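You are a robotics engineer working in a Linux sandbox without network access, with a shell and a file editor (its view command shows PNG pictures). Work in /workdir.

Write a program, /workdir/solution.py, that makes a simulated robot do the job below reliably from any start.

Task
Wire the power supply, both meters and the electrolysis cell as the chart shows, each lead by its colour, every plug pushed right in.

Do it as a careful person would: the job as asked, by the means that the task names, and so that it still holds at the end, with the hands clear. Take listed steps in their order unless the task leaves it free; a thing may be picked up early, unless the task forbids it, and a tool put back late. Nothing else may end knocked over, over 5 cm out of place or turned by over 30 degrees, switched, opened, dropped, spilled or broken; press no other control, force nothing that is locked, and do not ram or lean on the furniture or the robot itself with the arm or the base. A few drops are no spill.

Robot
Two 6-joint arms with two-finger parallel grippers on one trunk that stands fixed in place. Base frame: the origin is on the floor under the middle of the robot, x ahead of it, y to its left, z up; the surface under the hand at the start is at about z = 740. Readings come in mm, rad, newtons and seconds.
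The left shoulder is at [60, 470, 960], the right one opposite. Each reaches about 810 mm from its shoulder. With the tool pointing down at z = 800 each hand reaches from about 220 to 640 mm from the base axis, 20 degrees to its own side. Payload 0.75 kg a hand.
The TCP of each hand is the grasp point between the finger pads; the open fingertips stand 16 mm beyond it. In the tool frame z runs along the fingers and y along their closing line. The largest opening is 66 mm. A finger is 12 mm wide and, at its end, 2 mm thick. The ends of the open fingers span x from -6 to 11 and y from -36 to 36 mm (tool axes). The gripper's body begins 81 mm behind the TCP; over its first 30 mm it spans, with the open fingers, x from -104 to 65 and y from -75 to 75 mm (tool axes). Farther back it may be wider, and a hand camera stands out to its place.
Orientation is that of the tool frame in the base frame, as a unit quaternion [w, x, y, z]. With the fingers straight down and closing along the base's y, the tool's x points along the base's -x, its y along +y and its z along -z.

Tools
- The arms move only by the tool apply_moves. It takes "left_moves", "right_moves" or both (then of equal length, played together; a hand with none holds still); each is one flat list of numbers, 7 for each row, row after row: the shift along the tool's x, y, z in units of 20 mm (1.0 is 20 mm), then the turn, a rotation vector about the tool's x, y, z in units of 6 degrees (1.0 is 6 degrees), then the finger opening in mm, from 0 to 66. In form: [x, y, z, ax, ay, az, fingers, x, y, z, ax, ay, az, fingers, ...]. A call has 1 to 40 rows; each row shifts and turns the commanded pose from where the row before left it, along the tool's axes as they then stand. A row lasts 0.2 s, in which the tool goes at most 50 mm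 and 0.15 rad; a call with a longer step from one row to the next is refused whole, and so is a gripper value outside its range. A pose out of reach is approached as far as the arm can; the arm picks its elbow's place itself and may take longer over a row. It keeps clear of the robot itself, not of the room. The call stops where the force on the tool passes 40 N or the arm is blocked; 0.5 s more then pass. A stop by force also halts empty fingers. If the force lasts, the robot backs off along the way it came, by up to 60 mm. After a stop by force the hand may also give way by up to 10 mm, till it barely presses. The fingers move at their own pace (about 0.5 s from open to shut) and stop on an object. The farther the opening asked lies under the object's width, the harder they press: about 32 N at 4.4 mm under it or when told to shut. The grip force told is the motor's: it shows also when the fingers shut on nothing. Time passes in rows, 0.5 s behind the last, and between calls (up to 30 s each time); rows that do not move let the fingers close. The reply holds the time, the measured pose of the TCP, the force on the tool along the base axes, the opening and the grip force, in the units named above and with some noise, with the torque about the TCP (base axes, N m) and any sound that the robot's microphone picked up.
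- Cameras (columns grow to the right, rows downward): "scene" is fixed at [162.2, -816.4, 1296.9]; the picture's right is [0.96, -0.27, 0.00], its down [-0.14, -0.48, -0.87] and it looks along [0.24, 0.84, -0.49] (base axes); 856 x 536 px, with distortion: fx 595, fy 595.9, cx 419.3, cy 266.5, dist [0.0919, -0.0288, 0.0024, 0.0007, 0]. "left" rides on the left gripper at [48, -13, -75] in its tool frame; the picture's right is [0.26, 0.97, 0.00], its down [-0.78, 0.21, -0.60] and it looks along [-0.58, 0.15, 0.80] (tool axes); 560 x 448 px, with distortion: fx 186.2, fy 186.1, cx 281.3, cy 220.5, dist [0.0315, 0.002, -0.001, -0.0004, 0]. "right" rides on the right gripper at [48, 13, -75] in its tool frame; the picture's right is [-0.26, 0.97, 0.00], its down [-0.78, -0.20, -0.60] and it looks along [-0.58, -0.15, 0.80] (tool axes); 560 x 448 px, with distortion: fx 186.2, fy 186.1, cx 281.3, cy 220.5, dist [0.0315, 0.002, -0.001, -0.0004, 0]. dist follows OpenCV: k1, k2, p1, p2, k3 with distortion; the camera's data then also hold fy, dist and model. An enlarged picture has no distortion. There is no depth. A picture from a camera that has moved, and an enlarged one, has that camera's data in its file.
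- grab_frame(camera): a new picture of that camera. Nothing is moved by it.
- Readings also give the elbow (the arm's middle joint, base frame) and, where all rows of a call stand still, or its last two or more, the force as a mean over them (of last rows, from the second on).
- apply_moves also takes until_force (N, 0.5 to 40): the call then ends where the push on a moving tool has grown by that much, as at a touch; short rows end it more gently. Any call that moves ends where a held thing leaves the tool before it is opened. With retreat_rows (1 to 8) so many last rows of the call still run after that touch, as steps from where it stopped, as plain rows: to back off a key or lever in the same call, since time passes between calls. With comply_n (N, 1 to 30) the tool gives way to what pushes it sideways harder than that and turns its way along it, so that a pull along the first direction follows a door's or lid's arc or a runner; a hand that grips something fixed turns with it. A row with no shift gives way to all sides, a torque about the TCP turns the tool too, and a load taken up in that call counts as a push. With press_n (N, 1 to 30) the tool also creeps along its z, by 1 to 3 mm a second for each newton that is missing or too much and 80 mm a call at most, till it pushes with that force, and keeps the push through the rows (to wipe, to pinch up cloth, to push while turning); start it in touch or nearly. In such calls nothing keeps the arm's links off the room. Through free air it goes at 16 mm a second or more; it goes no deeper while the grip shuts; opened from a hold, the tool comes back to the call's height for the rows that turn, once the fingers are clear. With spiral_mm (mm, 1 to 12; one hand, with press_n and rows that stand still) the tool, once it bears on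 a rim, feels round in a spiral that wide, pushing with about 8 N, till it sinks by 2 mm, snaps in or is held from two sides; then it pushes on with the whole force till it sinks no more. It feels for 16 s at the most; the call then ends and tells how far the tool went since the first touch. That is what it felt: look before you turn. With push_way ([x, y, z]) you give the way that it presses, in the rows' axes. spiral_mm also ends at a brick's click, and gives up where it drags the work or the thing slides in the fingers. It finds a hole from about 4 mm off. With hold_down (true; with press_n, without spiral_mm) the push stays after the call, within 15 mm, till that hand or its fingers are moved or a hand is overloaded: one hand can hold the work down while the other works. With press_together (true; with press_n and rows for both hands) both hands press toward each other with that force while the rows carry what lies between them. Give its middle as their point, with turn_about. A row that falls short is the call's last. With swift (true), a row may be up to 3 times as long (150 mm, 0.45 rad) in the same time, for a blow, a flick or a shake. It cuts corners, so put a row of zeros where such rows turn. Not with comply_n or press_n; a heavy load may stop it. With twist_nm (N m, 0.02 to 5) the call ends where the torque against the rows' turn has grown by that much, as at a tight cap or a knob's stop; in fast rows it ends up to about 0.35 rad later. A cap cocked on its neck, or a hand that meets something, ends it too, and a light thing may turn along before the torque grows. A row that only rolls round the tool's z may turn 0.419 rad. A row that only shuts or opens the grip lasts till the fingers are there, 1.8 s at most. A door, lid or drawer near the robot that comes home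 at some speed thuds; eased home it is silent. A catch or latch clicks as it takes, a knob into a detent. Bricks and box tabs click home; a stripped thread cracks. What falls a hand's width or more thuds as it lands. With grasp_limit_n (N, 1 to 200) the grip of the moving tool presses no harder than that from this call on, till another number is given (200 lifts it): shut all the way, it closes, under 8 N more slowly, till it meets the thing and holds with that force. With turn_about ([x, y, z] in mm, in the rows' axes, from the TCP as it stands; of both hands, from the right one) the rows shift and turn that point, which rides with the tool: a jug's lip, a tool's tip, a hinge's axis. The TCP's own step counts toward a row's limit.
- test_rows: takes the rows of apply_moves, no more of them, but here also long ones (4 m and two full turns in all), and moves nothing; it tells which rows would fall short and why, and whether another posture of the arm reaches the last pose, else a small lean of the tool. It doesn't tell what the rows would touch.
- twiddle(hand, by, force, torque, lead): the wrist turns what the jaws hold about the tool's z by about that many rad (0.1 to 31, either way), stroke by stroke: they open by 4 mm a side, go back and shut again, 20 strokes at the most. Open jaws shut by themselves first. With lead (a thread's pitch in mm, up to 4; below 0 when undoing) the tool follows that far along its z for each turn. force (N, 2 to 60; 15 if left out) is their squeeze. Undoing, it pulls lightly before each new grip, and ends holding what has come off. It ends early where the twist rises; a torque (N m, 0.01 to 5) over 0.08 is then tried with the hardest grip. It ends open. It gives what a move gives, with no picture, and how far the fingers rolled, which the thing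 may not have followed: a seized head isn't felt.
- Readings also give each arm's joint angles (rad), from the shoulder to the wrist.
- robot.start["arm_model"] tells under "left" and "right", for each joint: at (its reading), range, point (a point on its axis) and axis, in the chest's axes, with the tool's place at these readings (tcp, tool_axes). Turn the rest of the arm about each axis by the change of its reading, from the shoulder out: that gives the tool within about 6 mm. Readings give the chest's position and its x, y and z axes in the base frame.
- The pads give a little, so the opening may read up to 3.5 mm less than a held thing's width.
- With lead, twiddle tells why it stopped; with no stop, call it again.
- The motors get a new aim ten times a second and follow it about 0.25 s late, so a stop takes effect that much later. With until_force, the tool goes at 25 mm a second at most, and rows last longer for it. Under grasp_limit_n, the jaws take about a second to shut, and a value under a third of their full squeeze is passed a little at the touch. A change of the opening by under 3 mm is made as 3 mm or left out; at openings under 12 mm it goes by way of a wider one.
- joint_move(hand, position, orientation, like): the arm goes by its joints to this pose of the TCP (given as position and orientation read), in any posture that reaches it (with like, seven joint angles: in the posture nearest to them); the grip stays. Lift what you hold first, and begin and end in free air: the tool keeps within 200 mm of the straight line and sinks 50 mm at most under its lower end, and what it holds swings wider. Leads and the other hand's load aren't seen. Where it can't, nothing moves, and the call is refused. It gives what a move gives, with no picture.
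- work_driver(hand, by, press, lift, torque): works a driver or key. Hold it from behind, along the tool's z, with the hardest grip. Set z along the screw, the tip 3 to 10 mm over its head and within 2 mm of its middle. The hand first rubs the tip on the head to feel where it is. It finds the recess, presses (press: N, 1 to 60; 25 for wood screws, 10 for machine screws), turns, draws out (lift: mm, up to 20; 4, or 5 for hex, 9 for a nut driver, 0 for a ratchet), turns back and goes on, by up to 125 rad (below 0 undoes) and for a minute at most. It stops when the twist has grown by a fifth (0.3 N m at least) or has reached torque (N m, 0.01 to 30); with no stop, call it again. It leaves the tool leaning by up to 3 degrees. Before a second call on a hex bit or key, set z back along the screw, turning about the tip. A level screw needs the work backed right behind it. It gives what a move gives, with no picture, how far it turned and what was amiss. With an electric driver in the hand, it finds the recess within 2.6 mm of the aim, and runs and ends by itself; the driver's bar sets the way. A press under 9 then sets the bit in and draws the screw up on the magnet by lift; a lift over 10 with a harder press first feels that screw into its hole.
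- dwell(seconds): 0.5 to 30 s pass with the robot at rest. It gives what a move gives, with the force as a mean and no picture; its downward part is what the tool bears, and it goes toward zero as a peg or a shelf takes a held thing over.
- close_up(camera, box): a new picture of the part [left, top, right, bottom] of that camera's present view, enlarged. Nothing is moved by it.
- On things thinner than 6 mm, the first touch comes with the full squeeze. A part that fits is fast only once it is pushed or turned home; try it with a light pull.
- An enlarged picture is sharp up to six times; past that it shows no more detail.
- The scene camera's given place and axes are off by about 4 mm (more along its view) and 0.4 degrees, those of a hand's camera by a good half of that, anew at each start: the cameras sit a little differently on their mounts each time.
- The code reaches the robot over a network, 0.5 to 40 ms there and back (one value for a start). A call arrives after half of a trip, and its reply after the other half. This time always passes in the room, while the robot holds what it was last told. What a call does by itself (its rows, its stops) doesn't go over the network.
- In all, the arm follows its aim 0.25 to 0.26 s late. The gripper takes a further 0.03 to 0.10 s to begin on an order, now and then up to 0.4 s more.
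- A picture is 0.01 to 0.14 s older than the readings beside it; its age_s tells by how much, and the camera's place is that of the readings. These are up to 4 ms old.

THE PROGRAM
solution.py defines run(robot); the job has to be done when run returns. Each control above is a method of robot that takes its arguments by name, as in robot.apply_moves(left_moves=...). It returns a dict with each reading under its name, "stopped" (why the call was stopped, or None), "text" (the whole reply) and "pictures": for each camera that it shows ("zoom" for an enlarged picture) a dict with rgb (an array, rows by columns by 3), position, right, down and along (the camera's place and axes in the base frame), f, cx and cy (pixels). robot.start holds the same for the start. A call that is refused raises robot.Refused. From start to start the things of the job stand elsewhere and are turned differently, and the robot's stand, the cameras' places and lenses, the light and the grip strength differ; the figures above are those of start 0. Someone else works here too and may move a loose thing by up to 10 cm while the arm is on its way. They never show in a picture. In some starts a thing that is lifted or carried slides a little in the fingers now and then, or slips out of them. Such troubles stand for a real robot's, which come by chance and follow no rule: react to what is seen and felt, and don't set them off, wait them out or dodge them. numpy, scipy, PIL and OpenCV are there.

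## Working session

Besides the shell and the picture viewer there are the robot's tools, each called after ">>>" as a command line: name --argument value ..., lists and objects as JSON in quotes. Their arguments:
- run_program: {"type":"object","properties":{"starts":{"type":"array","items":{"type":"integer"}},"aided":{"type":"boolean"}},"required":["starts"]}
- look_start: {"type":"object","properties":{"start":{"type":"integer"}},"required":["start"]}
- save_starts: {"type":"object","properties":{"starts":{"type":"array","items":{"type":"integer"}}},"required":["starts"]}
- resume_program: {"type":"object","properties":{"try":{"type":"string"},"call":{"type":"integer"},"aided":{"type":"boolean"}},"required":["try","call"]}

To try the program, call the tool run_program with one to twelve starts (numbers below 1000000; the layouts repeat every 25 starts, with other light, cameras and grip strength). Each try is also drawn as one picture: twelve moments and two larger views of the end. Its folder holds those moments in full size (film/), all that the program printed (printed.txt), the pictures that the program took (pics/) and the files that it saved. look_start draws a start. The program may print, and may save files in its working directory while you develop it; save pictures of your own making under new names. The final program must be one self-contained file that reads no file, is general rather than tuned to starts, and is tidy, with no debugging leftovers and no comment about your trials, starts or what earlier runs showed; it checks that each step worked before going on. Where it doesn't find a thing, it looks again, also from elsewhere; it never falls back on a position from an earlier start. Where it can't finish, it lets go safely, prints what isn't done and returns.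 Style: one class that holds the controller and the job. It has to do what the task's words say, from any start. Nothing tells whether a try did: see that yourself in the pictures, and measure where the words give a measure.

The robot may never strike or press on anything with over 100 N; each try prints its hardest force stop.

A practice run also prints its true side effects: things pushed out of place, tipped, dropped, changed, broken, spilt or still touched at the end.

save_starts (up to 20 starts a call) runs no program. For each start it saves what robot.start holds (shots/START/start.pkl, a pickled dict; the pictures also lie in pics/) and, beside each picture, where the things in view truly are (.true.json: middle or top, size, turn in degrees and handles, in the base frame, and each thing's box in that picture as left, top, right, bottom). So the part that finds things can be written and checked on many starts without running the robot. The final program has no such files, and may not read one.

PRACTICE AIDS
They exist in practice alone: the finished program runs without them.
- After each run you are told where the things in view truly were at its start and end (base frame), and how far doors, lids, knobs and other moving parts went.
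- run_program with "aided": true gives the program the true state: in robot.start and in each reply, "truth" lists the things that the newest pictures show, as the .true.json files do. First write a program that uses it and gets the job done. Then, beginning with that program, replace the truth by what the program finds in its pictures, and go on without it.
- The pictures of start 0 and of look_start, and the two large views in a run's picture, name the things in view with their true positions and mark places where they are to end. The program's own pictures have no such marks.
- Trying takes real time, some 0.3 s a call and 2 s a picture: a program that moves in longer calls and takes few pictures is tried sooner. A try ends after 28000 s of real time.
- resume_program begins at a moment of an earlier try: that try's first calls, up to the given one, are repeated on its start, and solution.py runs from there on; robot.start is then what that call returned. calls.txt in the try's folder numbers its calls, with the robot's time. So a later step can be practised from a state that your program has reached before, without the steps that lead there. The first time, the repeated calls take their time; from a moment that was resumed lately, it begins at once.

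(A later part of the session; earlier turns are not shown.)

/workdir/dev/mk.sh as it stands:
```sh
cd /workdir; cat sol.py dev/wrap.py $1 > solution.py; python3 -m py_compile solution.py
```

```bash
cd /workdir && sh dev/mk.sh
```

```text
(no output)
```

>>> run_program --starts '[11,23,10,19,3,7]' --aided true

```text
start 11: the program ran to its end; ended at 917 s after 724 calls; force stops 1, the hardest at 40 N; side effects: none; picture: runs/021_start11/film.png
truly, at the start (base frame, mm): red lead middle [367.0, 287.0, 743.0]; red plug middle [423.0, 380.0, 746.0], turned -58.0 degrees; red plug middle [475.0, 295.0, 746.0], turned -58.0 degrees; yellow lead middle [387.0, 69.0, 743.0]; yellow plug middle [437.0, 162.0, 746.0], turned -55.0 degrees; yellow plug middle [497.0, 84.0, 746.0], turned -58.0 degrees; black lead middle [353.0, 27.0, 742.0]; black plug middle [514.0, 213.0, 746.0], turned -93.0 degrees; black plug middle [486.0, -176.0, 746.0], turned -93.0 degrees; green lead middle [377.0, -37.0, 743.0]; green plug middle [480.0, 12.0, 746.0], turned -91.0 degrees; green plug middle [475.0, -94.0, 746.0], turned -94.0 degrees; blue lead middle [327.0, -210.0, 744.0]; blue plug middle [411.0, -145.0, 746.0], turned -83.0 degrees; blue plug middle [432.0, -245.0, 746.0], turned -80.0 degrees; voltmeter middle [631.0, -227.0, 801.0], turned -86.0 degrees
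truly, at the end (base frame, mm): red lead middle [479.0, 232.0, 758.0]; red plug middle [570.0, 294.0, 775.0], turned -89.0 degrees; red plug middle [575.0, 174.0, 775.0], turned -90.0 degrees; yellow lead middle [481.0, 71.0, 758.0]; yellow plug middle [575.0, 126.0, 775.0], turned -90.0 degrees; yellow plug middle [574.0, 17.0, 775.0], turned -90.0 degrees; black lead middle [442.0, 94.0, 751.0]; black plug middle [569.0, 338.0, 775.0], turned -89.0 degrees; black plug middle [575.0, -75.0, 775.0], turned -90.0 degrees; green lead middle [483.0, -110.0, 757.0]; green plug middle [575.0, -23.0, 775.0], turned -90.0 degrees; green plug middle [575.0, -200.0, 775.0], turned -90.0 degrees; blue lead middle [484.0, -168.0, 762.0]; blue plug middle [575.0, -115.0, 775.0], turned -90.0 degrees; blue plug middle [575.0, -248.0, 775.0], turned -90.0 degrees; power supply middle [640.0, 317.0, 796.0], turned -89.0 degrees

start 23: the program ran to its end; ended at 1534 s after 1295 calls; force stops 0; side effects: none; picture: runs/021_start23/film.png
truly, at the start (base frame, mm): red lead middle [235.0, 158.0, 744.0]; red plug middle [331.0, 211.0, 746.0], turned -87.0 degrees; red plug middle [331.0, 109.0, 746.0], turned -89.0 degrees; yellow lead middle [321.0, 24.0, 743.0]; yellow plug middle [409.0, 87.0, 746.0], turned -82.0 degrees; yellow plug middle [424.0, -12.0, 746.0], turned -82.0 degrees; black lead middle [255.0, 1.0, 742.0]; black plug middle [408.0, 192.0, 746.0], turned -91.0 degrees; black plug middle [399.0, -198.0, 746.0], turned -91.0 degrees; green lead middle [318.0, -113.0, 743.0]; green plug middle [419.0, -58.0, 746.0], turned -90.0 degrees; green plug middle [419.0, -168.0, 746.0], turned -90.0 degrees; blue lead middle [298.0,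 -296.0, 743.0]; blue plug middle [399.0, -256.0, 746.0], turned -96.0 degrees; blue plug middle [389.0, -355.0, 746.0], turned -96.0 degrees; voltmeter middle [540.0, -296.0, 801.0], turned -86.0 degrees
truly, at the end (base frame, mm): red lead middle [380.0, 181.0, 764.0]; red plug middle [471.0, 233.0, 775.0], turned -86.0 degrees; red plug middle [475.0, 111.0, 775.0], turned -90.0 degrees; yellow lead middle [380.0, 14.0, 758.0]; yellow plug middle [475.0, 63.0, 775.0], turned -90.0 degrees; yellow plug middle [475.0, -35.0, 775.0], turned -90.0 degrees; black lead middle [325.0, 37.0, 754.0]; black plug middle [468.0, 277.0, 775.0], turned -85.0 degrees; black plug middle [475.0, -127.0, 775.0], turned -90.0 degrees; green lead middle [396.0, -168.0, 763.0]; green plug middle [475.0, -75.0, 775.0], turned -90.0 degrees; green plug middle [475.0, -265.0, 775.0], turned -90.0 degrees; blue lead middle [384.0, -243.0, 759.0]; blue plug middle [475.0, -167.0, 775.0], turned -90.0 degrees; blue plug middle [475.0, -313.0, 775.0], turned -90.0 degrees; power supply middle [540.0, 261.0, 796.0], turned -86.0 degrees
A step failed: the black plug didn't find its socket.
A step failed: the black plug didn't find its socket.
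A step failed: the black plug didn't find its socket.
A step failed: the blue plug is out of its socket.
A step failed: the blue plug didn't find its socket.

start 10: the program ran to its end; ended at 957 s after 709 calls; force stops 0; side effects: none; picture: runs/021_start10/film.png
truly, at the start (base frame, mm): red lead middle [367.0, 324.0, 743.0]; red plug middle [465.0, 370.0, 746.0], turned -92.0 degrees; red plug middle [461.0, 270.0, 746.0], turned -92.0 degrees; yellow lead middle [356.0, 67.0, 744.0]; yellow plug middle [443.0, 136.0, 746.0], turned -80.0 degrees; yellow plug middle [456.0, 39.0, 746.0], turned -74.0 degrees; black lead middle [272.0, 14.0, 739.0]; black plug middle [450.0, 183.0, 746.0], turned -99.0 degrees; black plug middle [387.0, -201.0, 746.0], turned -99.0 degrees; green lead middle [351.0, -38.0, 745.0]; green plug middle [464.0, -16.0, 746.0], turned -106.0 degrees; green plug middle [429.0, -120.0, 746.0], turned -106.0 degrees; blue lead middle [355.0, -293.0, 743.0]; blue plug middle [460.0, -269.0, 746.0], turned -105.0 degrees; blue plug middle [435.0, -366.0, 746.0], turned -105.0 degrees; ammeter middle [580.0, 78.0, 801.0], turned -91.0 degrees
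truly, at the end (base frame, mm): red lead middle [469.0, 137.0, 768.0]; red plug middle [525.0, 241.0, 775.0], turned -89.0 degrees; red plug middle [525.0, 101.0, 775.0], turned -90.0 degrees; yellow lead middle [432.0, -22.0, 757.0]; yellow plug middle [525.0, 53.0, 775.0], turned -90.0 degrees; yellow plug middle [498.0, -34.0, 751.0], turned -38.0 degrees; black lead middle [380.0, 75.0, 751.0]; black plug middle [525.0, 286.0, 775.0], turned -90.0 degrees; black plug middle [525.0, -129.0, 775.0], turned -90.0 degrees; green lead middle [433.0, -162.0, 760.0]; green plug middle [525.0, -77.0, 775.0], turned -90.0 degrees; green plug middle [525.0, -261.0, 775.0], turned -90.0 degrees; blue lead middle [433.0, -239.0, 758.0]; blue plug middle [525.0, -169.0, 775.0], turned -90.0 degrees; blue plug middle [525.0, -310.0, 775.0], turned -90.0 degrees; electrolysis cell middle [596.0, -103.0, 814.0], turned -90.0 degrees
A step failed: a plug lies where no hand can take it.
A step failed: a plug lies where no hand can take it.
A step failed: a plug lies where no hand can take it.
A step failed: a plug lies where no hand can take it.
A step failed: a plug lies where no hand can take it.
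A step failed: a plug lies where no hand can take it.
A step failed: a plug lies where no hand can take it.
CRASH

start 19: the program ran to its end; ended at 1028 s after 858 calls; force stops 0; side effects: none; picture: runs/021_start19/film.png
truly, at the start (base frame, mm): red lead middle [349.0, 314.0, 743.0]; red plug middle [444.0, 366.0, 746.0], turned -89.0 degrees; red plug middle [446.0, 266.0, 746.0], turned -89.0 degrees; yellow lead middle [308.0, 39.0, 743.0]; yellow plug middle [413.0, 65.0, 746.0], turned -103.0 degrees; yellow plug middle [390.0, -32.0, 746.0], turned -104.0 degrees; black lead middle [269.0, 15.0, 724.0]; black plug middle [418.0, 208.0, 746.0], turned -85.0 degrees; black plug middle [416.0, -177.0, 746.0], turned -95.0 degrees; green lead middle [371.0, -59.0, 743.0]; green plug middle [472.0, -5.0, 746.0], turned -91.0 degrees; green plug middle [471.0, -115.0, 746.0], turned -91.0 degrees; blue lead middle [355.0, -329.0, 743.0]; blue plug middle [433.0, -253.0, 746.0], turned -73.0 degrees; blue plug middle [462.0, -349.0, 746.0], turned -73.0 degrees; ammeter middle [595.0, 137.0, 801.0], turned -90.0 degrees
truly, at the end (base frame, mm): red lead middle [428.0, 219.0, 758.0]; red plug middle [519.0, 282.0, 775.0], turned -84.0 degrees; red plug middle [525.0, 161.0, 775.0], turned -90.0 degrees; yellow lead middle [430.0, 62.0, 758.0]; yellow plug middle [525.0, 113.0, 775.0], turned -90.0 degrees; yellow plug middle [525.0, 13.0, 775.0], turned -90.0 degrees; black lead middle [382.0, 70.0, 750.0]; black plug middle [515.0, 325.0, 775.0], turned -83.0 degrees; black plug middle [525.0, -79.0, 775.0], turned -90.0 degrees; green lead middle [433.0, -117.0, 757.0]; green plug middle [525.0, -27.0, 775.0], turned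 -90.0 degrees; green plug middle [525.0, -209.0, 775.0], turned -90.0 degrees; blue lead middle [433.0, -187.0, 758.0]; blue plug middle [525.0, -119.0, 775.0], turned -90.0 degrees; blue plug middle [525.0, -257.0, 775.0], turned -90.0 degrees; power supply middle [588.0, 311.0, 796.0], turned -84.0 degrees
A step failed: the green plug didn't find its socket.

start 3: the program ran to its end; ended at 1040 s after 929 calls; force stops 0; side effects: none; picture: runs/021_start3/film.png
truly, at the start (base frame, mm): red lead middle [297.0, 307.0, 743.0]; red plug middle [393.0, 359.0, 746.0], turned -89.0 degrees; red plug middle [395.0, 259.0, 746.0], turned -89.0 degrees; yellow lead middle [244.0, 119.0, 744.0]; yellow plug middle [345.0, 153.0, 746.0], turned -99.0 degrees; yellow plug middle [333.0, 54.0, 746.0], turned -102.0 degrees; black lead middle [241.0, 14.0, 743.0]; black plug middle [363.0, 224.0, 746.0], turned -82.0 degrees; black plug middle [411.0, -163.0, 746.0], turned -83.0 degrees; green lead middle [331.0, -29.0, 743.0]; green plug middle [427.0, 34.0, 746.0], turned -86.0 degrees; green plug middle [435.0, -76.0, 746.0], turned -86.0 degrees; blue lead middle [323.0, -295.0, 743.0]; blue plug middle [421.0, -247.0, 746.0], turned -91.0 degrees; blue plug middle [419.0, -347.0, 746.0], turned -91.0 degrees; ammeter middle [543.0, 125.0, 801.0], turned -92.0 degrees
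truly, at the end (base frame, mm): red lead middle [297.0, 307.0, 743.0]; red plug middle [393.0, 359.0, 746.0], turned -89.0 degrees; red plug middle [395.0, 259.0, 746.0], turned -89.0 degrees; yellow lead middle [339.0, 90.0, 752.0]; yellow plug middle [475.0, 100.0, 775.0], turned -90.0 degrees; yellow plug middle [376.0, 32.0, 746.0], turned -90.0 degrees; black lead middle [278.0, 23.0, 743.0]; black plug middle [386.0, 245.0, 746.0], turned -81.0 degrees; black plug middle [411.0, -163.0, 746.0], turned -82.0 degrees; green lead middle [342.0, -59.0, 744.0]; green plug middle [442.0, -21.0, 746.0], turned -102.0 degrees; green plug middle [436.0, -77.0, 746.0], turned -64.0 degrees; blue lead middle [384.0, -197.0, 758.0]; blue plug middle [475.0, -120.0, 775.0], turned -90.0 degrees; blue plug middle [473.0, -272.0, 775.0], turned -87.0 degrees; power supply middle [531.0, 303.0, 796.0], turned -86.0 degrees
A step failed: the blue plug didn't find its socket.
A step failed: the yellow plug didn't find its socket.
A step failed: the yellow plug didn't find its socket.
A step failed: the yellow plug didn't find its socket.
A step failed: the green plug didn't find its socket.
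A step failed: a plug lies where no hand can take it.
A step failed: a plug lies where no hand can take it.
CRASH

start 7: the program ran to its end; ended at 130 s after 94 calls; force stops 0; side effects: none; picture: runs/021_start7/film.png
truly, at the start (base frame, mm): red lead middle [357.0, 212.0, 743.0]; red plug middle [430.0, 292.0, 746.0], turned -70.0 degrees; red plug middle [465.0, 199.0, 746.0], turned -70.0 degrees; yellow lead middle [345.0, -25.0, 743.0]; yellow plug middle [429.0, 43.0, 746.0], turned -79.0 degrees; yellow plug middle [449.0, -55.0, 746.0], turned -79.0 degrees; black lead middle [272.0, -31.0, 739.0]; black plug middle [453.0, 134.0, 746.0], turned -100.0 degrees; black plug middle [383.0, -248.0, 746.0], turned -100.0 degrees; green lead middle [346.0, -188.0, 742.0]; green plug middle [429.0, -113.0, 746.0], turned -74.0 degrees; green plug middle [460.0, -219.0, 746.0], turned -74.0 degrees; blue lead middle [387.0, -426.0, 743.0]; blue plug middle [463.0, -349.0, 746.0], turned -72.0 degrees; blue plug middle [494.0, -444.0, 746.0], turned -72.0 degrees; ammeter middle [580.0, 38.0, 801.0], turned -87.0 degrees
truly, at the end (base frame, mm): red lead middle [357.0, 212.0, 743.0]; red plug middle [430.0, 292.0, 746.0], turned -70.0 degrees; red plug middle [465.0, 199.0, 746.0], turned -70.0 degrees; yellow lead middle [345.0, -25.0, 743.0]; yellow plug middle [429.0, 43.0, 746.0], turned -79.0 degrees; yellow plug middle [449.0, -55.0, 746.0], turned -79.0 degrees; black lead middle [272.0, -31.0, 739.0]; black plug middle [453.0, 134.0, 746.0], turned -100.0 degrees; black plug middle [383.0, -248.0, 746.0], turned -100.0 degrees; green lead middle [346.0, -188.0, 742.0]; green plug middle [429.0, -113.0, 746.0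], turned -74.0 degrees; green plug middle [460.0, -219.0, 746.0], turned -74.0 degrees; blue lead middle [387.0, -426.0, 743.0]; blue plug middle [463.0, -349.0, 746.0], turned -72.0 degrees; blue plug middle [494.0, -444.0, 746.0], turned -72.0 degrees; voltmeter middle [582.0, -355.0, 801.0], turned -93.0 degrees
A step failed: the ammeter isn't to be seen.
Not done: the black lead isn't home in socket 1 of the supply.
Not done: the black lead isn't home in socket 3 of the cell.
Not done: the green lead isn't home in socket 2 of the cell.
Not done: the green lead isn't home in socket 1 of the voltmeter.
Not done: the blue lead isn't home in socket 4 of the cell.
Not done: the blue lead isn't home in socket 2 of the voltmeter.
Not done: the yellow lead isn't home in socket 2 of the ammeter.
Not done: the yellow lead isn't home in socket 1 of the cell.
Not done: the red lead isn't home in socket 2 of the supply.
Not done: the red lead isn't home in socket 1 of the ammeter.
```

```bash
cd /workdir && ls && ls runs | tail -20 && wc -l sol.py
```

```text
__pycache__
dev
pics
runs
shots
sol.py
solution.py
start0
v
016_start0
017_start0
018_start0
018_start14
019_start11
019_start17
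019_start19
019_start21
020_start10
020_start11
020_start17
020_start19
020_start20
020_start23
021_start10
021_start11
021_start19
021_start23
021_start3
021_start7
1327 sol.py
```

```bash
cd /workdir && sed -n 1,420p sol.py
```

```text
"""Wires the power supply, both meters and the electrolysis cell as the chart shows.

Lengths are in mm, forces in N and angles in rad unless they are named tilt, roll or degrees.
A pose is a pair (position, axes). A plug is a pair (middle, direction of its pin).
"""
from collections import Counter
from functools import lru_cache
from itertools import product
from types import SimpleNamespace as Record

import cv2
import numpy as np
from scipy.ndimage import distance_transform_edt, gaussian_filter1d, maximum_filter

UP = np.array([0.0, 0.0, 1.0])
TABLE = 740.0
WORKSPACE = (250, -570), (620, 580)          # corners of the table's part where plugs can lie

# Devices from left to right. Sockets: (offset to the left of the middle, is red).
# Solids: (from, to behind the face, half width, height).
METER = dict(sockets=((24, True), (-24, False)), solids=((0, 120, 55, 122),))
DEVICES = {
    "supply": Record(sockets=((22, False), (-22, True)), solids=((0, 120, 80, 112),)),
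    "ammeter": Record(**METER),
    "cell": Record(sockets=((66, True), (26, True), (-26, False), (-66, False)),
                   solids=((0, 120, 95, 70), (32, 120, 85, 148))),
    "voltmeter": Record(**METER),
}
# The chart: the two sockets of each lead, the left one first.
CHART = {
    "black": (("supply", 0), ("cell", 2)),
    "green": (("cell", 1), ("voltmeter", 0)),
    "blue": (("cell", 3), ("voltmeter", 1)),
    "yellow": (("ammeter", 1), ("cell", 0)),
    "red": (("supply", 1), ("ammeter", 0)),
}
COLOURS = {socket: colour for colour, sockets in CHART.items() for socket in sockets}
CORD_LENGTHS = {"black": 710, "green": 305, "blue": 305, "yellow": 305, "red": 305}
SOCKET_Z = TABLE + 35.5
PIVOT = 115.0                                # a pushed device turns about a point so far behind
DISC = 9.5                                   # radius of the coloured disc round a socket

PLUG_RINGS = ((-27, 3.5), (-17, 6), (11, 6))  # the body: (place along the plug, radius)
PLUG_Z = TABLE + 6
TIP, PIN = 27.0, 16.0                        # place of the pin's tip, length of the pin
HANDLE = -8.0                                # where the fingers take a plug
NEARER = 0.025                               # a held plug is that much nearer than it looks
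SURE = 0.3                                   # quality of a sighting that leaves no doubt
TILTS = (15, 20, 25, 30, 38)                 # how far the fingers may lean toward its pin

PAD = np.array([2.5, 0.0, 12.5])             # the point between the pads that holds it
HAND_BOXES = (((-125, -65), (-27, 27), (-128, -83)), ((-40, 22), (-77, 77), (-100, -80)),
              ((-22, 22), (-77, 77), (-80, -68)), ((38, 66), (-28, 28), (-92, -68)),
              ((-24, 28), (-32, 32), (-60, -48)), ((-3, 9), (-14, 14), (0, 16)),
              ((-35, 35), (-35, 35), (-210, -128)))
HAND_POINTS = np.array([point for box in HAND_BOXES
                        for point in product(*(np.linspace(*side, 3) for side in box))])
JOINTS = [0, 1, 3, 4, 5, 6]
STIFFNESS = np.array([70, 200, 280, 50, 200, 20]) * 1e3   # N mm per rad
SLACK = np.array([3, 12, 5, 3, 4, 2]) * 1e-3              # how far friction makes a joint trail
SAG = np.array([0, 6, 0, 0, 0, 0]) * 1e-3
# What a hand's readings may be off by: three shifts and six joint angles.
HAND_DOUBT = np.r_[4, 4, 4, np.radians([2, 1, 1, 3, 2, 2.5])]
HAND_DRIFT = np.r_[1.5, 1.5, 1.5, np.radians([0.3] * 6)]  # ... and its change over 200 mm
SHUT, AJAR, NARROW, OPEN, WIDE = 0.0, 4.0, 18.0, 24.0, 66.0


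class Trouble(Exception):
    """A step did not work."""


def unit(vector):
    return vector / np.linalg.norm(vector, axis=-1, keepdims=True)


def rotation(vector):
    return cv2.Rodrigues(np.asarray(vector, float))[0]


def turn_of(matrix):
    return cv2.Rodrigues(matrix)[0].ravel()


def level(heading):
    return np.array([np.cos(heading), np.sin(heading), 0.0])


def heading_of(direction):
    return np.arctan2(direction[1], direction[0])


def axes_along(direction):
    """Rows: the direction, its left and its top."""
    left = unit(np.cross(UP, direction))
    return np.array([direction, left, np.cross(direction, left)])


def hand_axes(tilt, heading=0.0):
    """The fingers point down and lean toward the heading by tilt degrees."""
    return rotation(UP * heading) @ rotation([0, np.pi - np.radians(tilt), 0])


def poses_between(start, end, step, angle):
    turn = turn_of(start[1].T @ end[1])
    count = int(max(np.linalg.norm(end[0] - start[0]) / step, np.linalg.norm(turn) / angle)) + 1
    return [(start[0] + (end[0] - start[0]) * part, start[1] @ rotation(turn * part))
            for part in np.arange(1, count + 1) / count]


def forward(arm, joints):
    """The tool's position, axes and Jacobian at these joint readings."""
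    turn, shift, axes, points = np.eye(3), np.zeros(3), [], []
    for axis, point, angle in zip(arm.axes, arm.points, joints - arm.home):
        axes.append(turn @ axis)
        points.append(turn @ point + shift)
        joint = rotation(axis * angle)
        shift, turn = shift + turn @ (point - joint @ point), turn @ joint
    tcp, axes = turn @ arm.tool[0] + shift, np.array(axes)
    return tcp, turn @ arm.tool[1], np.vstack([np.cross(axes, tcp - np.array(points)).T, axes.T])


def corrected(position, axes, jacobian, error):
    """Where a tool truly is that reads so."""
    return position + error[:3], rotation(jacobian[3:] @ error[3:]) @ axes


def inverse(arm, pose, joints, error=np.zeros(9)):
    """The joint readings near the given ones that bring the tool to the pose, or None."""
    for _ in range(40):
        state = forward(arm, joints)
        position, axes = corrected(*state, error)
        miss = np.r_[pose[0] - position, turn_of(pose[1] @ axes.T)]
        if np.linalg.norm(miss[:3]) + 200 * np.linalg.norm(miss[3:]) < 0.02:
            return joints
        step = np.linalg.lstsq(state[2], miss, rcond=None)[0]
        joints = joints + step / max(1.0, np.abs(step).max() / 0.3)
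    return None


def project(view, points):
    local = (points - view.position) @ view.axes
    return view.focus * local[..., :2] / np.maximum(local[..., 2:], 1e-3) + view.centre


def sample(image, pixels):
    pixels = np.clip(pixels, -9, 9999).astype(np.float32)
    return cv2.remap(image, pixels[..., 0], pixels[..., 1], cv2.INTER_LINEAR,
                     borderMode=cv2.BORDER_CONSTANT, borderValue=(np.nan,) * 3)


def likeness(image, colour):
    """How much each pixel has of a lead's colour."""
    red, green, blue = np.moveaxis(image, -1, 0)
    return {"red": lambda: red - np.maximum(green, blue),
            "green": lambda: green - np.maximum(red, blue),
            "blue": lambda: blue - np.maximum(red, green),
            "yellow": lambda: np.minimum(red, green) - blue - np.abs(red - green),
            "black": lambda: -image.max(-1)}[colour]()


def slopes(profiles):
    return np.nan_to_num(gaussian_filter1d(profiles, 1.5, order=1, axis=1, mode="nearest"))


def peaks(responses, places):
    """Where each row of responses is greatest, between the samples, and how great it is."""
    rows = np.arange(len(responses))
    best = np.clip(responses.argmax(1), 1, len(places) - 2)
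    before, top, after = (responses[rows, best + step] for step in (-1, 0, 1))
    between = 0.5 * (before - after) / np.minimum(before - 2 * top + after, -1e-9)
    return places[best] + np.clip(between, -1, 1) * (places[1] - places[0]), top


def fit_disc(view, centre, side, radius, share):
    """Fits a circle to the rim of a socket's disc, of which that share has to show."""
    angles = np.arange(72) * np.pi / 36
    spokes = np.outer(np.cos(angles), side) + np.outer(np.sin(angles), UP)
    terms = np.c_[np.ones(72), np.cos(angles), np.sin(angles), np.cos(2 * angles), np.sin(2 * angles)]
    restraint, given = np.diag(np.array([30, 0, 0, 20, 20]) * (1 - share) ** 3 + 0.05), radius
    green = np.ascontiguousarray(view.rgb[..., 1])
    for reach in (0.25, 0.2, 0.18):
        radii = radius * (1 + np.linspace(-reach, reach, 31))
        rim, rise = peaks(slopes(sample(green, project(
            view, centre + spokes[:, None] * radii[:, None]))), radii)
        seen = np.clip(rise / (0.3 * np.percentile(rise, 85) + 1e-6), 0, 1) ** 2
        misses = rim - radius
        for scale in (1.0, 0.5, 0.3, 0.15, 0.15):
            weights = seen / (1 + (misses / scale) ** 2)
            change = np.linalg.solve(terms.T * weights @ terms + restraint,
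                                     terms.T * weights @ (rim - radius) + restraint[0] * (given - radius))
            misses = rim - radius - terms @ change
        centre, radius = centre + change[1] * side + change[2] * UP, radius + change[0]
    on_rim = (np.abs(misses) < 0.3) & (seen > 0.5)
    if on_rim.mean() < share:
        return None
    inner, outer = (np.nanmedian(sample(view.log, project(
        view, centre + spokes[on_rim, None] * radius * part))[:, 0], 0) for part in (0.85, 1.2))
    return Record(place=view.position + (centre - view.position) * DISC / radius, centre=centre,
                  red=inner[0] - inner[1] > 0.6, face=outer, share=on_rim.mean(), view=view)


def find_discs(view, origin, side, span, radii, share):
    """The sockets' discs on an upright plane, within span (sideways, upward) of its origin."""
    step = 0.8
    across, upward = (np.arange(-half - 15, half + 15, step) for half in span)
    points = origin + across[None, :, None] * side + upward[:, None, None] * UP
    plane = sample(np.ascontiguousarray(view.log[..., 1]), project(view, points))

    def shifted(offset):
        move = np.float32([[1, 0, -offset[0] / step], [0, 1, -offset[1] / step]])
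        return cv2.warpAffine(plane, move, plane.shape[::-1], borderValue=np.nan)

    spokes = [level(angle)[:2] for angle in np.arange(16) * np.pi / 8]
    scores = []
    for radius in radii:
        rises = [shifted(1.15 * radius * spoke) - shifted(0.82 * radius * spoke) for spoke in spokes]
        rises = np.sort(np.tanh(np.nan_to_num(rises)), 0)[::-1]
        scores.append(rises[int(share * 10):int(share * 16) + 2].mean(0))
    score = np.max(scores, 0)
    score[np.abs(upward) > span[1]] = score[:, np.abs(across) > span[0]] = 0
    found = []
    tops = zip(*np.nonzero((score > 0.2) & (score == maximum_filter(score, 9))))
    for top in sorted(tops, key=lambda top: -score[top])[:16]:
        radius = radii[np.argmax([layer[top] for layer in scores])]
        disc = fit_disc(view, points[top], side, radius, share)
        if disc and all(np.linalg.norm(disc.centre - other.centre) > DISC for other in found):
            found.append(disc)
    return found


def name_discs(discs):
    """Tells the devices by the order of their sockets' colours and by their faces."""
    groups, named = [], {}
    for disc in sorted(discs, key=lambda disc: -disc.centre[1]):
        if groups and np.linalg.norm(disc.place - groups[-1][-1].place) < 68:
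            groups[-1].append(disc)
        else:
            groups.append([disc])
    for group in groups:
        face = np.mean([disc.face for disc in group], 0)
        fits = {"ammeter": likeness(face, "yellow") > 0.6, "voltmeter": face[2] > face[0] - 0.1}
        for name, device in DEVICES.items():
            offsets, reds = zip(*device.sockets)
            width = np.linalg.norm(group[0].place - group[-1].place) / (offsets[0] - offsets[-1])
            if tuple(disc.red for disc in group) == reds and fits.get(name, True) and 0.7 < width < 1.3:
                named.update({(name, index): disc for index, disc in enumerate(group)})
    return named


def plug_surface():
    angles = np.arange(32) * np.pi / 16
    return np.vstack([np.c_[np.full(32, place), radius * np.cos(angles), radius * np.sin(angles)]
                      for place, radius in PLUG_RINGS])


PLUG_SURFACE = plug_surface()


def outline(view, plug, count, visible=None):
    """Points on a plug's outline (in its own axes), and the outward normals in the picture."""
    pixels = project(view, plug[0] + PLUG_SURFACE @ axes_along(plug[1]))
    hull = cv2.convexHull(pixels.astype(np.float32), returnPoints=False)[:, 0]
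    hull = np.r_[hull, hull[0]]
    sides = np.diff(pixels[hull], axis=0)
    run = np.r_[0, np.cumsum(np.linalg.norm(sides, axis=1))]
    marks = (np.arange(count) + 0.5) * run[-1] / count
    points = np.array([np.interp(marks, run, column) for column in PLUG_SURFACE[hull].T]).T
    normals = unit(sides[np.searchsorted(run, marks) - 1])[:, ::-1] * [1, -1]
    keep = visible(points) if visible else slice(None)
    return points[keep], normals[keep]


def varied(plug, change):
    """The plug shifted along its own three axes and turned to the left and upward."""
    axes = axes_along(plug[1])
    return plug[0] + change[:3] @ axes, unit(np.r_[1, change[3:]] @ axes)


def plug_pixels(view, plug, points):
    return project(view, plug[0] + points @ axes_along(plug[1]))


def best_start(view, colour, plug, along, across, degrees, visible=None):
    """The pose near the given one at which a plug's outline parts its colour best from the rest."""
    points, normals = outline(view, plug, 40, visible)
    margin = normals * 1.3 * view.focus[0] / np.linalg.norm(plug[0] - view.position)
    image, trials = likeness(view.log, colour), []
    shifts = np.array(list(product(along, across, [0]))) @ axes_along(plug[1])
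    for turn in np.radians(degrees):
        direction = varied(plug, np.array([0, 0, 0, np.tan(turn), 0]))[1]
        pixels = project(view, plug[0] + shifts[:, None] + points @ axes_along(direction))
        steps = np.nan_to_num(sample(image, pixels - margin) - sample(image, pixels + margin))
        scores = np.tanh(steps / 0.6).mean(1)
        trials.append((scores.max(), (plug[0] + shifts[scores.argmax()], direction)))
    return max(trials, key=lambda trial: trial[0])


def fit_plug(view, colour, expected, doubt, start=None, visible=None):
    """Fits a plug's outline. Gives the plug and the share of the outline that lies on edges."""
    axes, plug = axes_along(expected[1]), start or expected
    change = np.r_[axes @ (plug[0] - expected[0]), axes[1:] @ plug[1] / (axes[0] @ plug[1])]
    scale = view.focus[0] / ((plug[0] - view.position) @ view.axes[:, 2])
    for reach, image in ((3.0, view.log), (2.0, view.log), (1.5, view.rgb), (2.0, view.rgb)):
        points, normals = outline(view, plug, 80, visible)
        pixels = plug_pixels(view, plug, points)
        offsets = np.linspace(-reach, reach, 25)
        profiles = sample(image, pixels[:, None] + normals[:, None] * offsets[:, None] * scale)
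        edges, rise = peaks(-slopes(likeness(profiles, colour)), offsets)
        seen = np.clip(rise / (0.3 * np.percentile(rise, 75) + 1e-6), 0, 1) ** 2
        slope = np.array([((plug_pixels(view, varied(expected, change + step), points) - pixels)
                           * normals).sum(1) for step in np.eye(5) * 1e-3]).T / (1e-3 * scale)
        step = np.zeros(5)
        for spread in (1.5, 0.8, 0.4, 0.25, 0.25):
            weights = seen / (1 + ((edges - slope @ step) / spread) ** 2) / 0.4 ** 2
            step = np.linalg.solve(slope.T * weights @ slope + np.diag(doubt ** -2.0),
                                   slope.T * weights @ edges - change / doubt ** 2)
        change = change + step
        plug = varied(expected, change)
    misses, tolerance = edges - slope @ step, 0.25 + 0.6 / scale
    shadow = (colour == "black") & (misses > 0) & (misses < 2)
    return plug, np.mean(np.maximum(np.abs(misses) < tolerance, 0.5 * shadow) * (seen > 0.3))


def cord_contrast(view, colour, plug):
    """How plainly a cord of the colour leaves the plug's tail."""
    axes, image, best = axes_along(plug[1]), likeness(view.log, colour), 0.0
    run = np.arange(4.0, 30.0, 2.0)
    for bend in np.linspace(-0.7, 0.7, 15):
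        points = np.c_[-TIP - run, bend * run * (0.5 + run / 60), -0.1 * run]
        middle, *sides = (sample(image, project(view, plug[0] + (points + [0, aside, 0]) @ axes)[None])
                          for aside in (0, -4.5, 4.5))
        best = max(best, np.tanh(np.nan_to_num(middle - np.maximum(*sides)) / 0.4).mean())
    return best


def colour_of(view, plug):
    """The colour of a plug that lies on the table, judged against the table beside it."""
    body, table = (np.nanmedian(sample(view.log, plug_pixels(view, plug, np.array(
        [list(product(np.arange(-14.0, 9, 2), asides, [0]))])))[0], 0) for asides in ((-3, 0, 3), (-18, -14, 14, 18)))
    hue = max(("red", "yellow", "green", "blue"), key=lambda colour: likeness(body - table, colour))
    if likeness(body - table, "black") > 0.45 and likeness(body - table, hue) < 0.6:
        return "black"
    return hue if likeness(body - table, hue) > 0.35 else None


def band_means(plane, step, heading, half_length, middles):
    """A picture's means over narrow bands of one heading that pass so far beside each pixel."""
    y, x = np.mgrid[-12:13, -12:13] * step
    along, across = (x * way[0] + y * way[1] for way in axes_along(level(heading))[:2])
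    bands = [(np.abs(along) < half_length) & (np.abs(across - middle) < 1.07 * step) for middle in middles]
    return [cv2.filter2D(plane, -1, np.float32(band / band.sum())) for band in bands]


def overlain(view, colour, plug):
    """How plainly another lead's cord runs along a plug, where the fingers would enclose it."""
    step = 1.0
    along, aside = np.meshgrid(np.arange(-40, 35, step), np.arange(-24, 24, step))
    pixels = project(view, plug[0] + np.dstack([along, aside, 0 * along + 8]) @ axes_along(plug[1]))
    between, best = (np.abs(along + 5) < 17) & (np.abs(aside) < 8), 0.0
    for other, heading in product(set(CHART) - {colour}, np.linspace(-0.8, 0.8, 9)):
        plane = np.nan_to_num(sample(likeness(view.log, other), pixels))
        middle, *sides = band_means(plane, step, heading, 9, (0, -5, 5))
        best = max(best, (middle - np.maximum(*sides))[between].max())
    return best


def uncrossed(view, colour):
    """The view with the other coloured leads painted over by what is next to them."""
    tint = view.log - np.median(view.log[::8, ::8], (0, 1))
    foreign = np.any([likeness(tint, other) > 0.4 for other in set(CHART) - {colour, "black"}], 0)
    foreign = cv2.dilate(foreign.astype(np.uint8), np.ones((5, 5)))
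    nearest = tuple(distance_transform_edt(foreign, return_distances=False, return_indices=True))
    return Record(**{**vars(view), "rgb": view.rgb[nearest], "log": view.log[nearest]})


def find_plugs(view, colour, low, high, hidden, least_contrast, likely=level(0)):
    """The plugs of a colour on the table between two corners, as (quality, plug), best first."""
    step, view = 1.5, uncrossed(view, colour)
    grid = np.meshgrid(np.arange(low[0], high[0], step), np.arange(low[1], high[1], step))
    points = np.stack([*grid, np.full(grid[0].shape, PLUG_Z)], -1)
    plane = sample(np.where(hidden, np.float32(np.nan), likeness(view.log, colour)),
                   project(view, points))
    shown = np.isfinite(plane)
    if shown.mean() < 0.02:
        return []
    plane[~shown] = np.median(plane[shown])
    headings, scores = np.arange(15) * np.pi / 15, []
    for heading in headings:
        means = band_means(plane, step, heading, 13, (3, -3, 11, -11))
        scores.append(np.minimum(*means[:2]) - (means[2] + means[3]) / 2)
    score, found = np.max(scores, 0) * shown, []
    tops = zip(*np.nonzero((score > 0.15) & (score == maximum_filter(score, 9))))
    for top in sorted(tops, key=lambda top: -score[top])[:6]:
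        way = level(headings[np.argmax([layer[top] for layer in scores])])
        for sign in (1, -1):
            contrast, start = best_start(view, colour, (points[top], way * sign), np.arange(-12, 16, 1.5),
                                         np.arange(-3, 3.1, 1), np.arange(-15, 16, 5))
            if contrast > least_contrast:
                plug, share = fit_plug(view, colour, start, np.array([5, 5, 0.3, 0.3, 0.01]))
                if share > 0.3 and colour_of(view, plug) == colour:
                    corded = 0.3 + 0.7 * cord_contrast(view, colour, plug)
                    found.append((share * contrast * corded * (0.75 + 0.25 * plug[1] @ likely), plug))
    return distinct(found)


def coincide(plug, other):
    return np.linalg.norm(axes_along(other[1]) @ (plug[0] - other[0]) / [30, 10, 20]) < 1


def distinct(sightings):
    """The best of each group of sightings that show the same plug, best first."""
    kept = []
    for quality, plug in sorted(sightings, key=lambda sighting: -sighting[0]):
        if not any(coincide(plug, other) for _, other in kept):
            kept.append((quality, plug))
    return kept


def pooled(sightings):
    """The plugs seen from several places; sightings that agree back each other."""
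```

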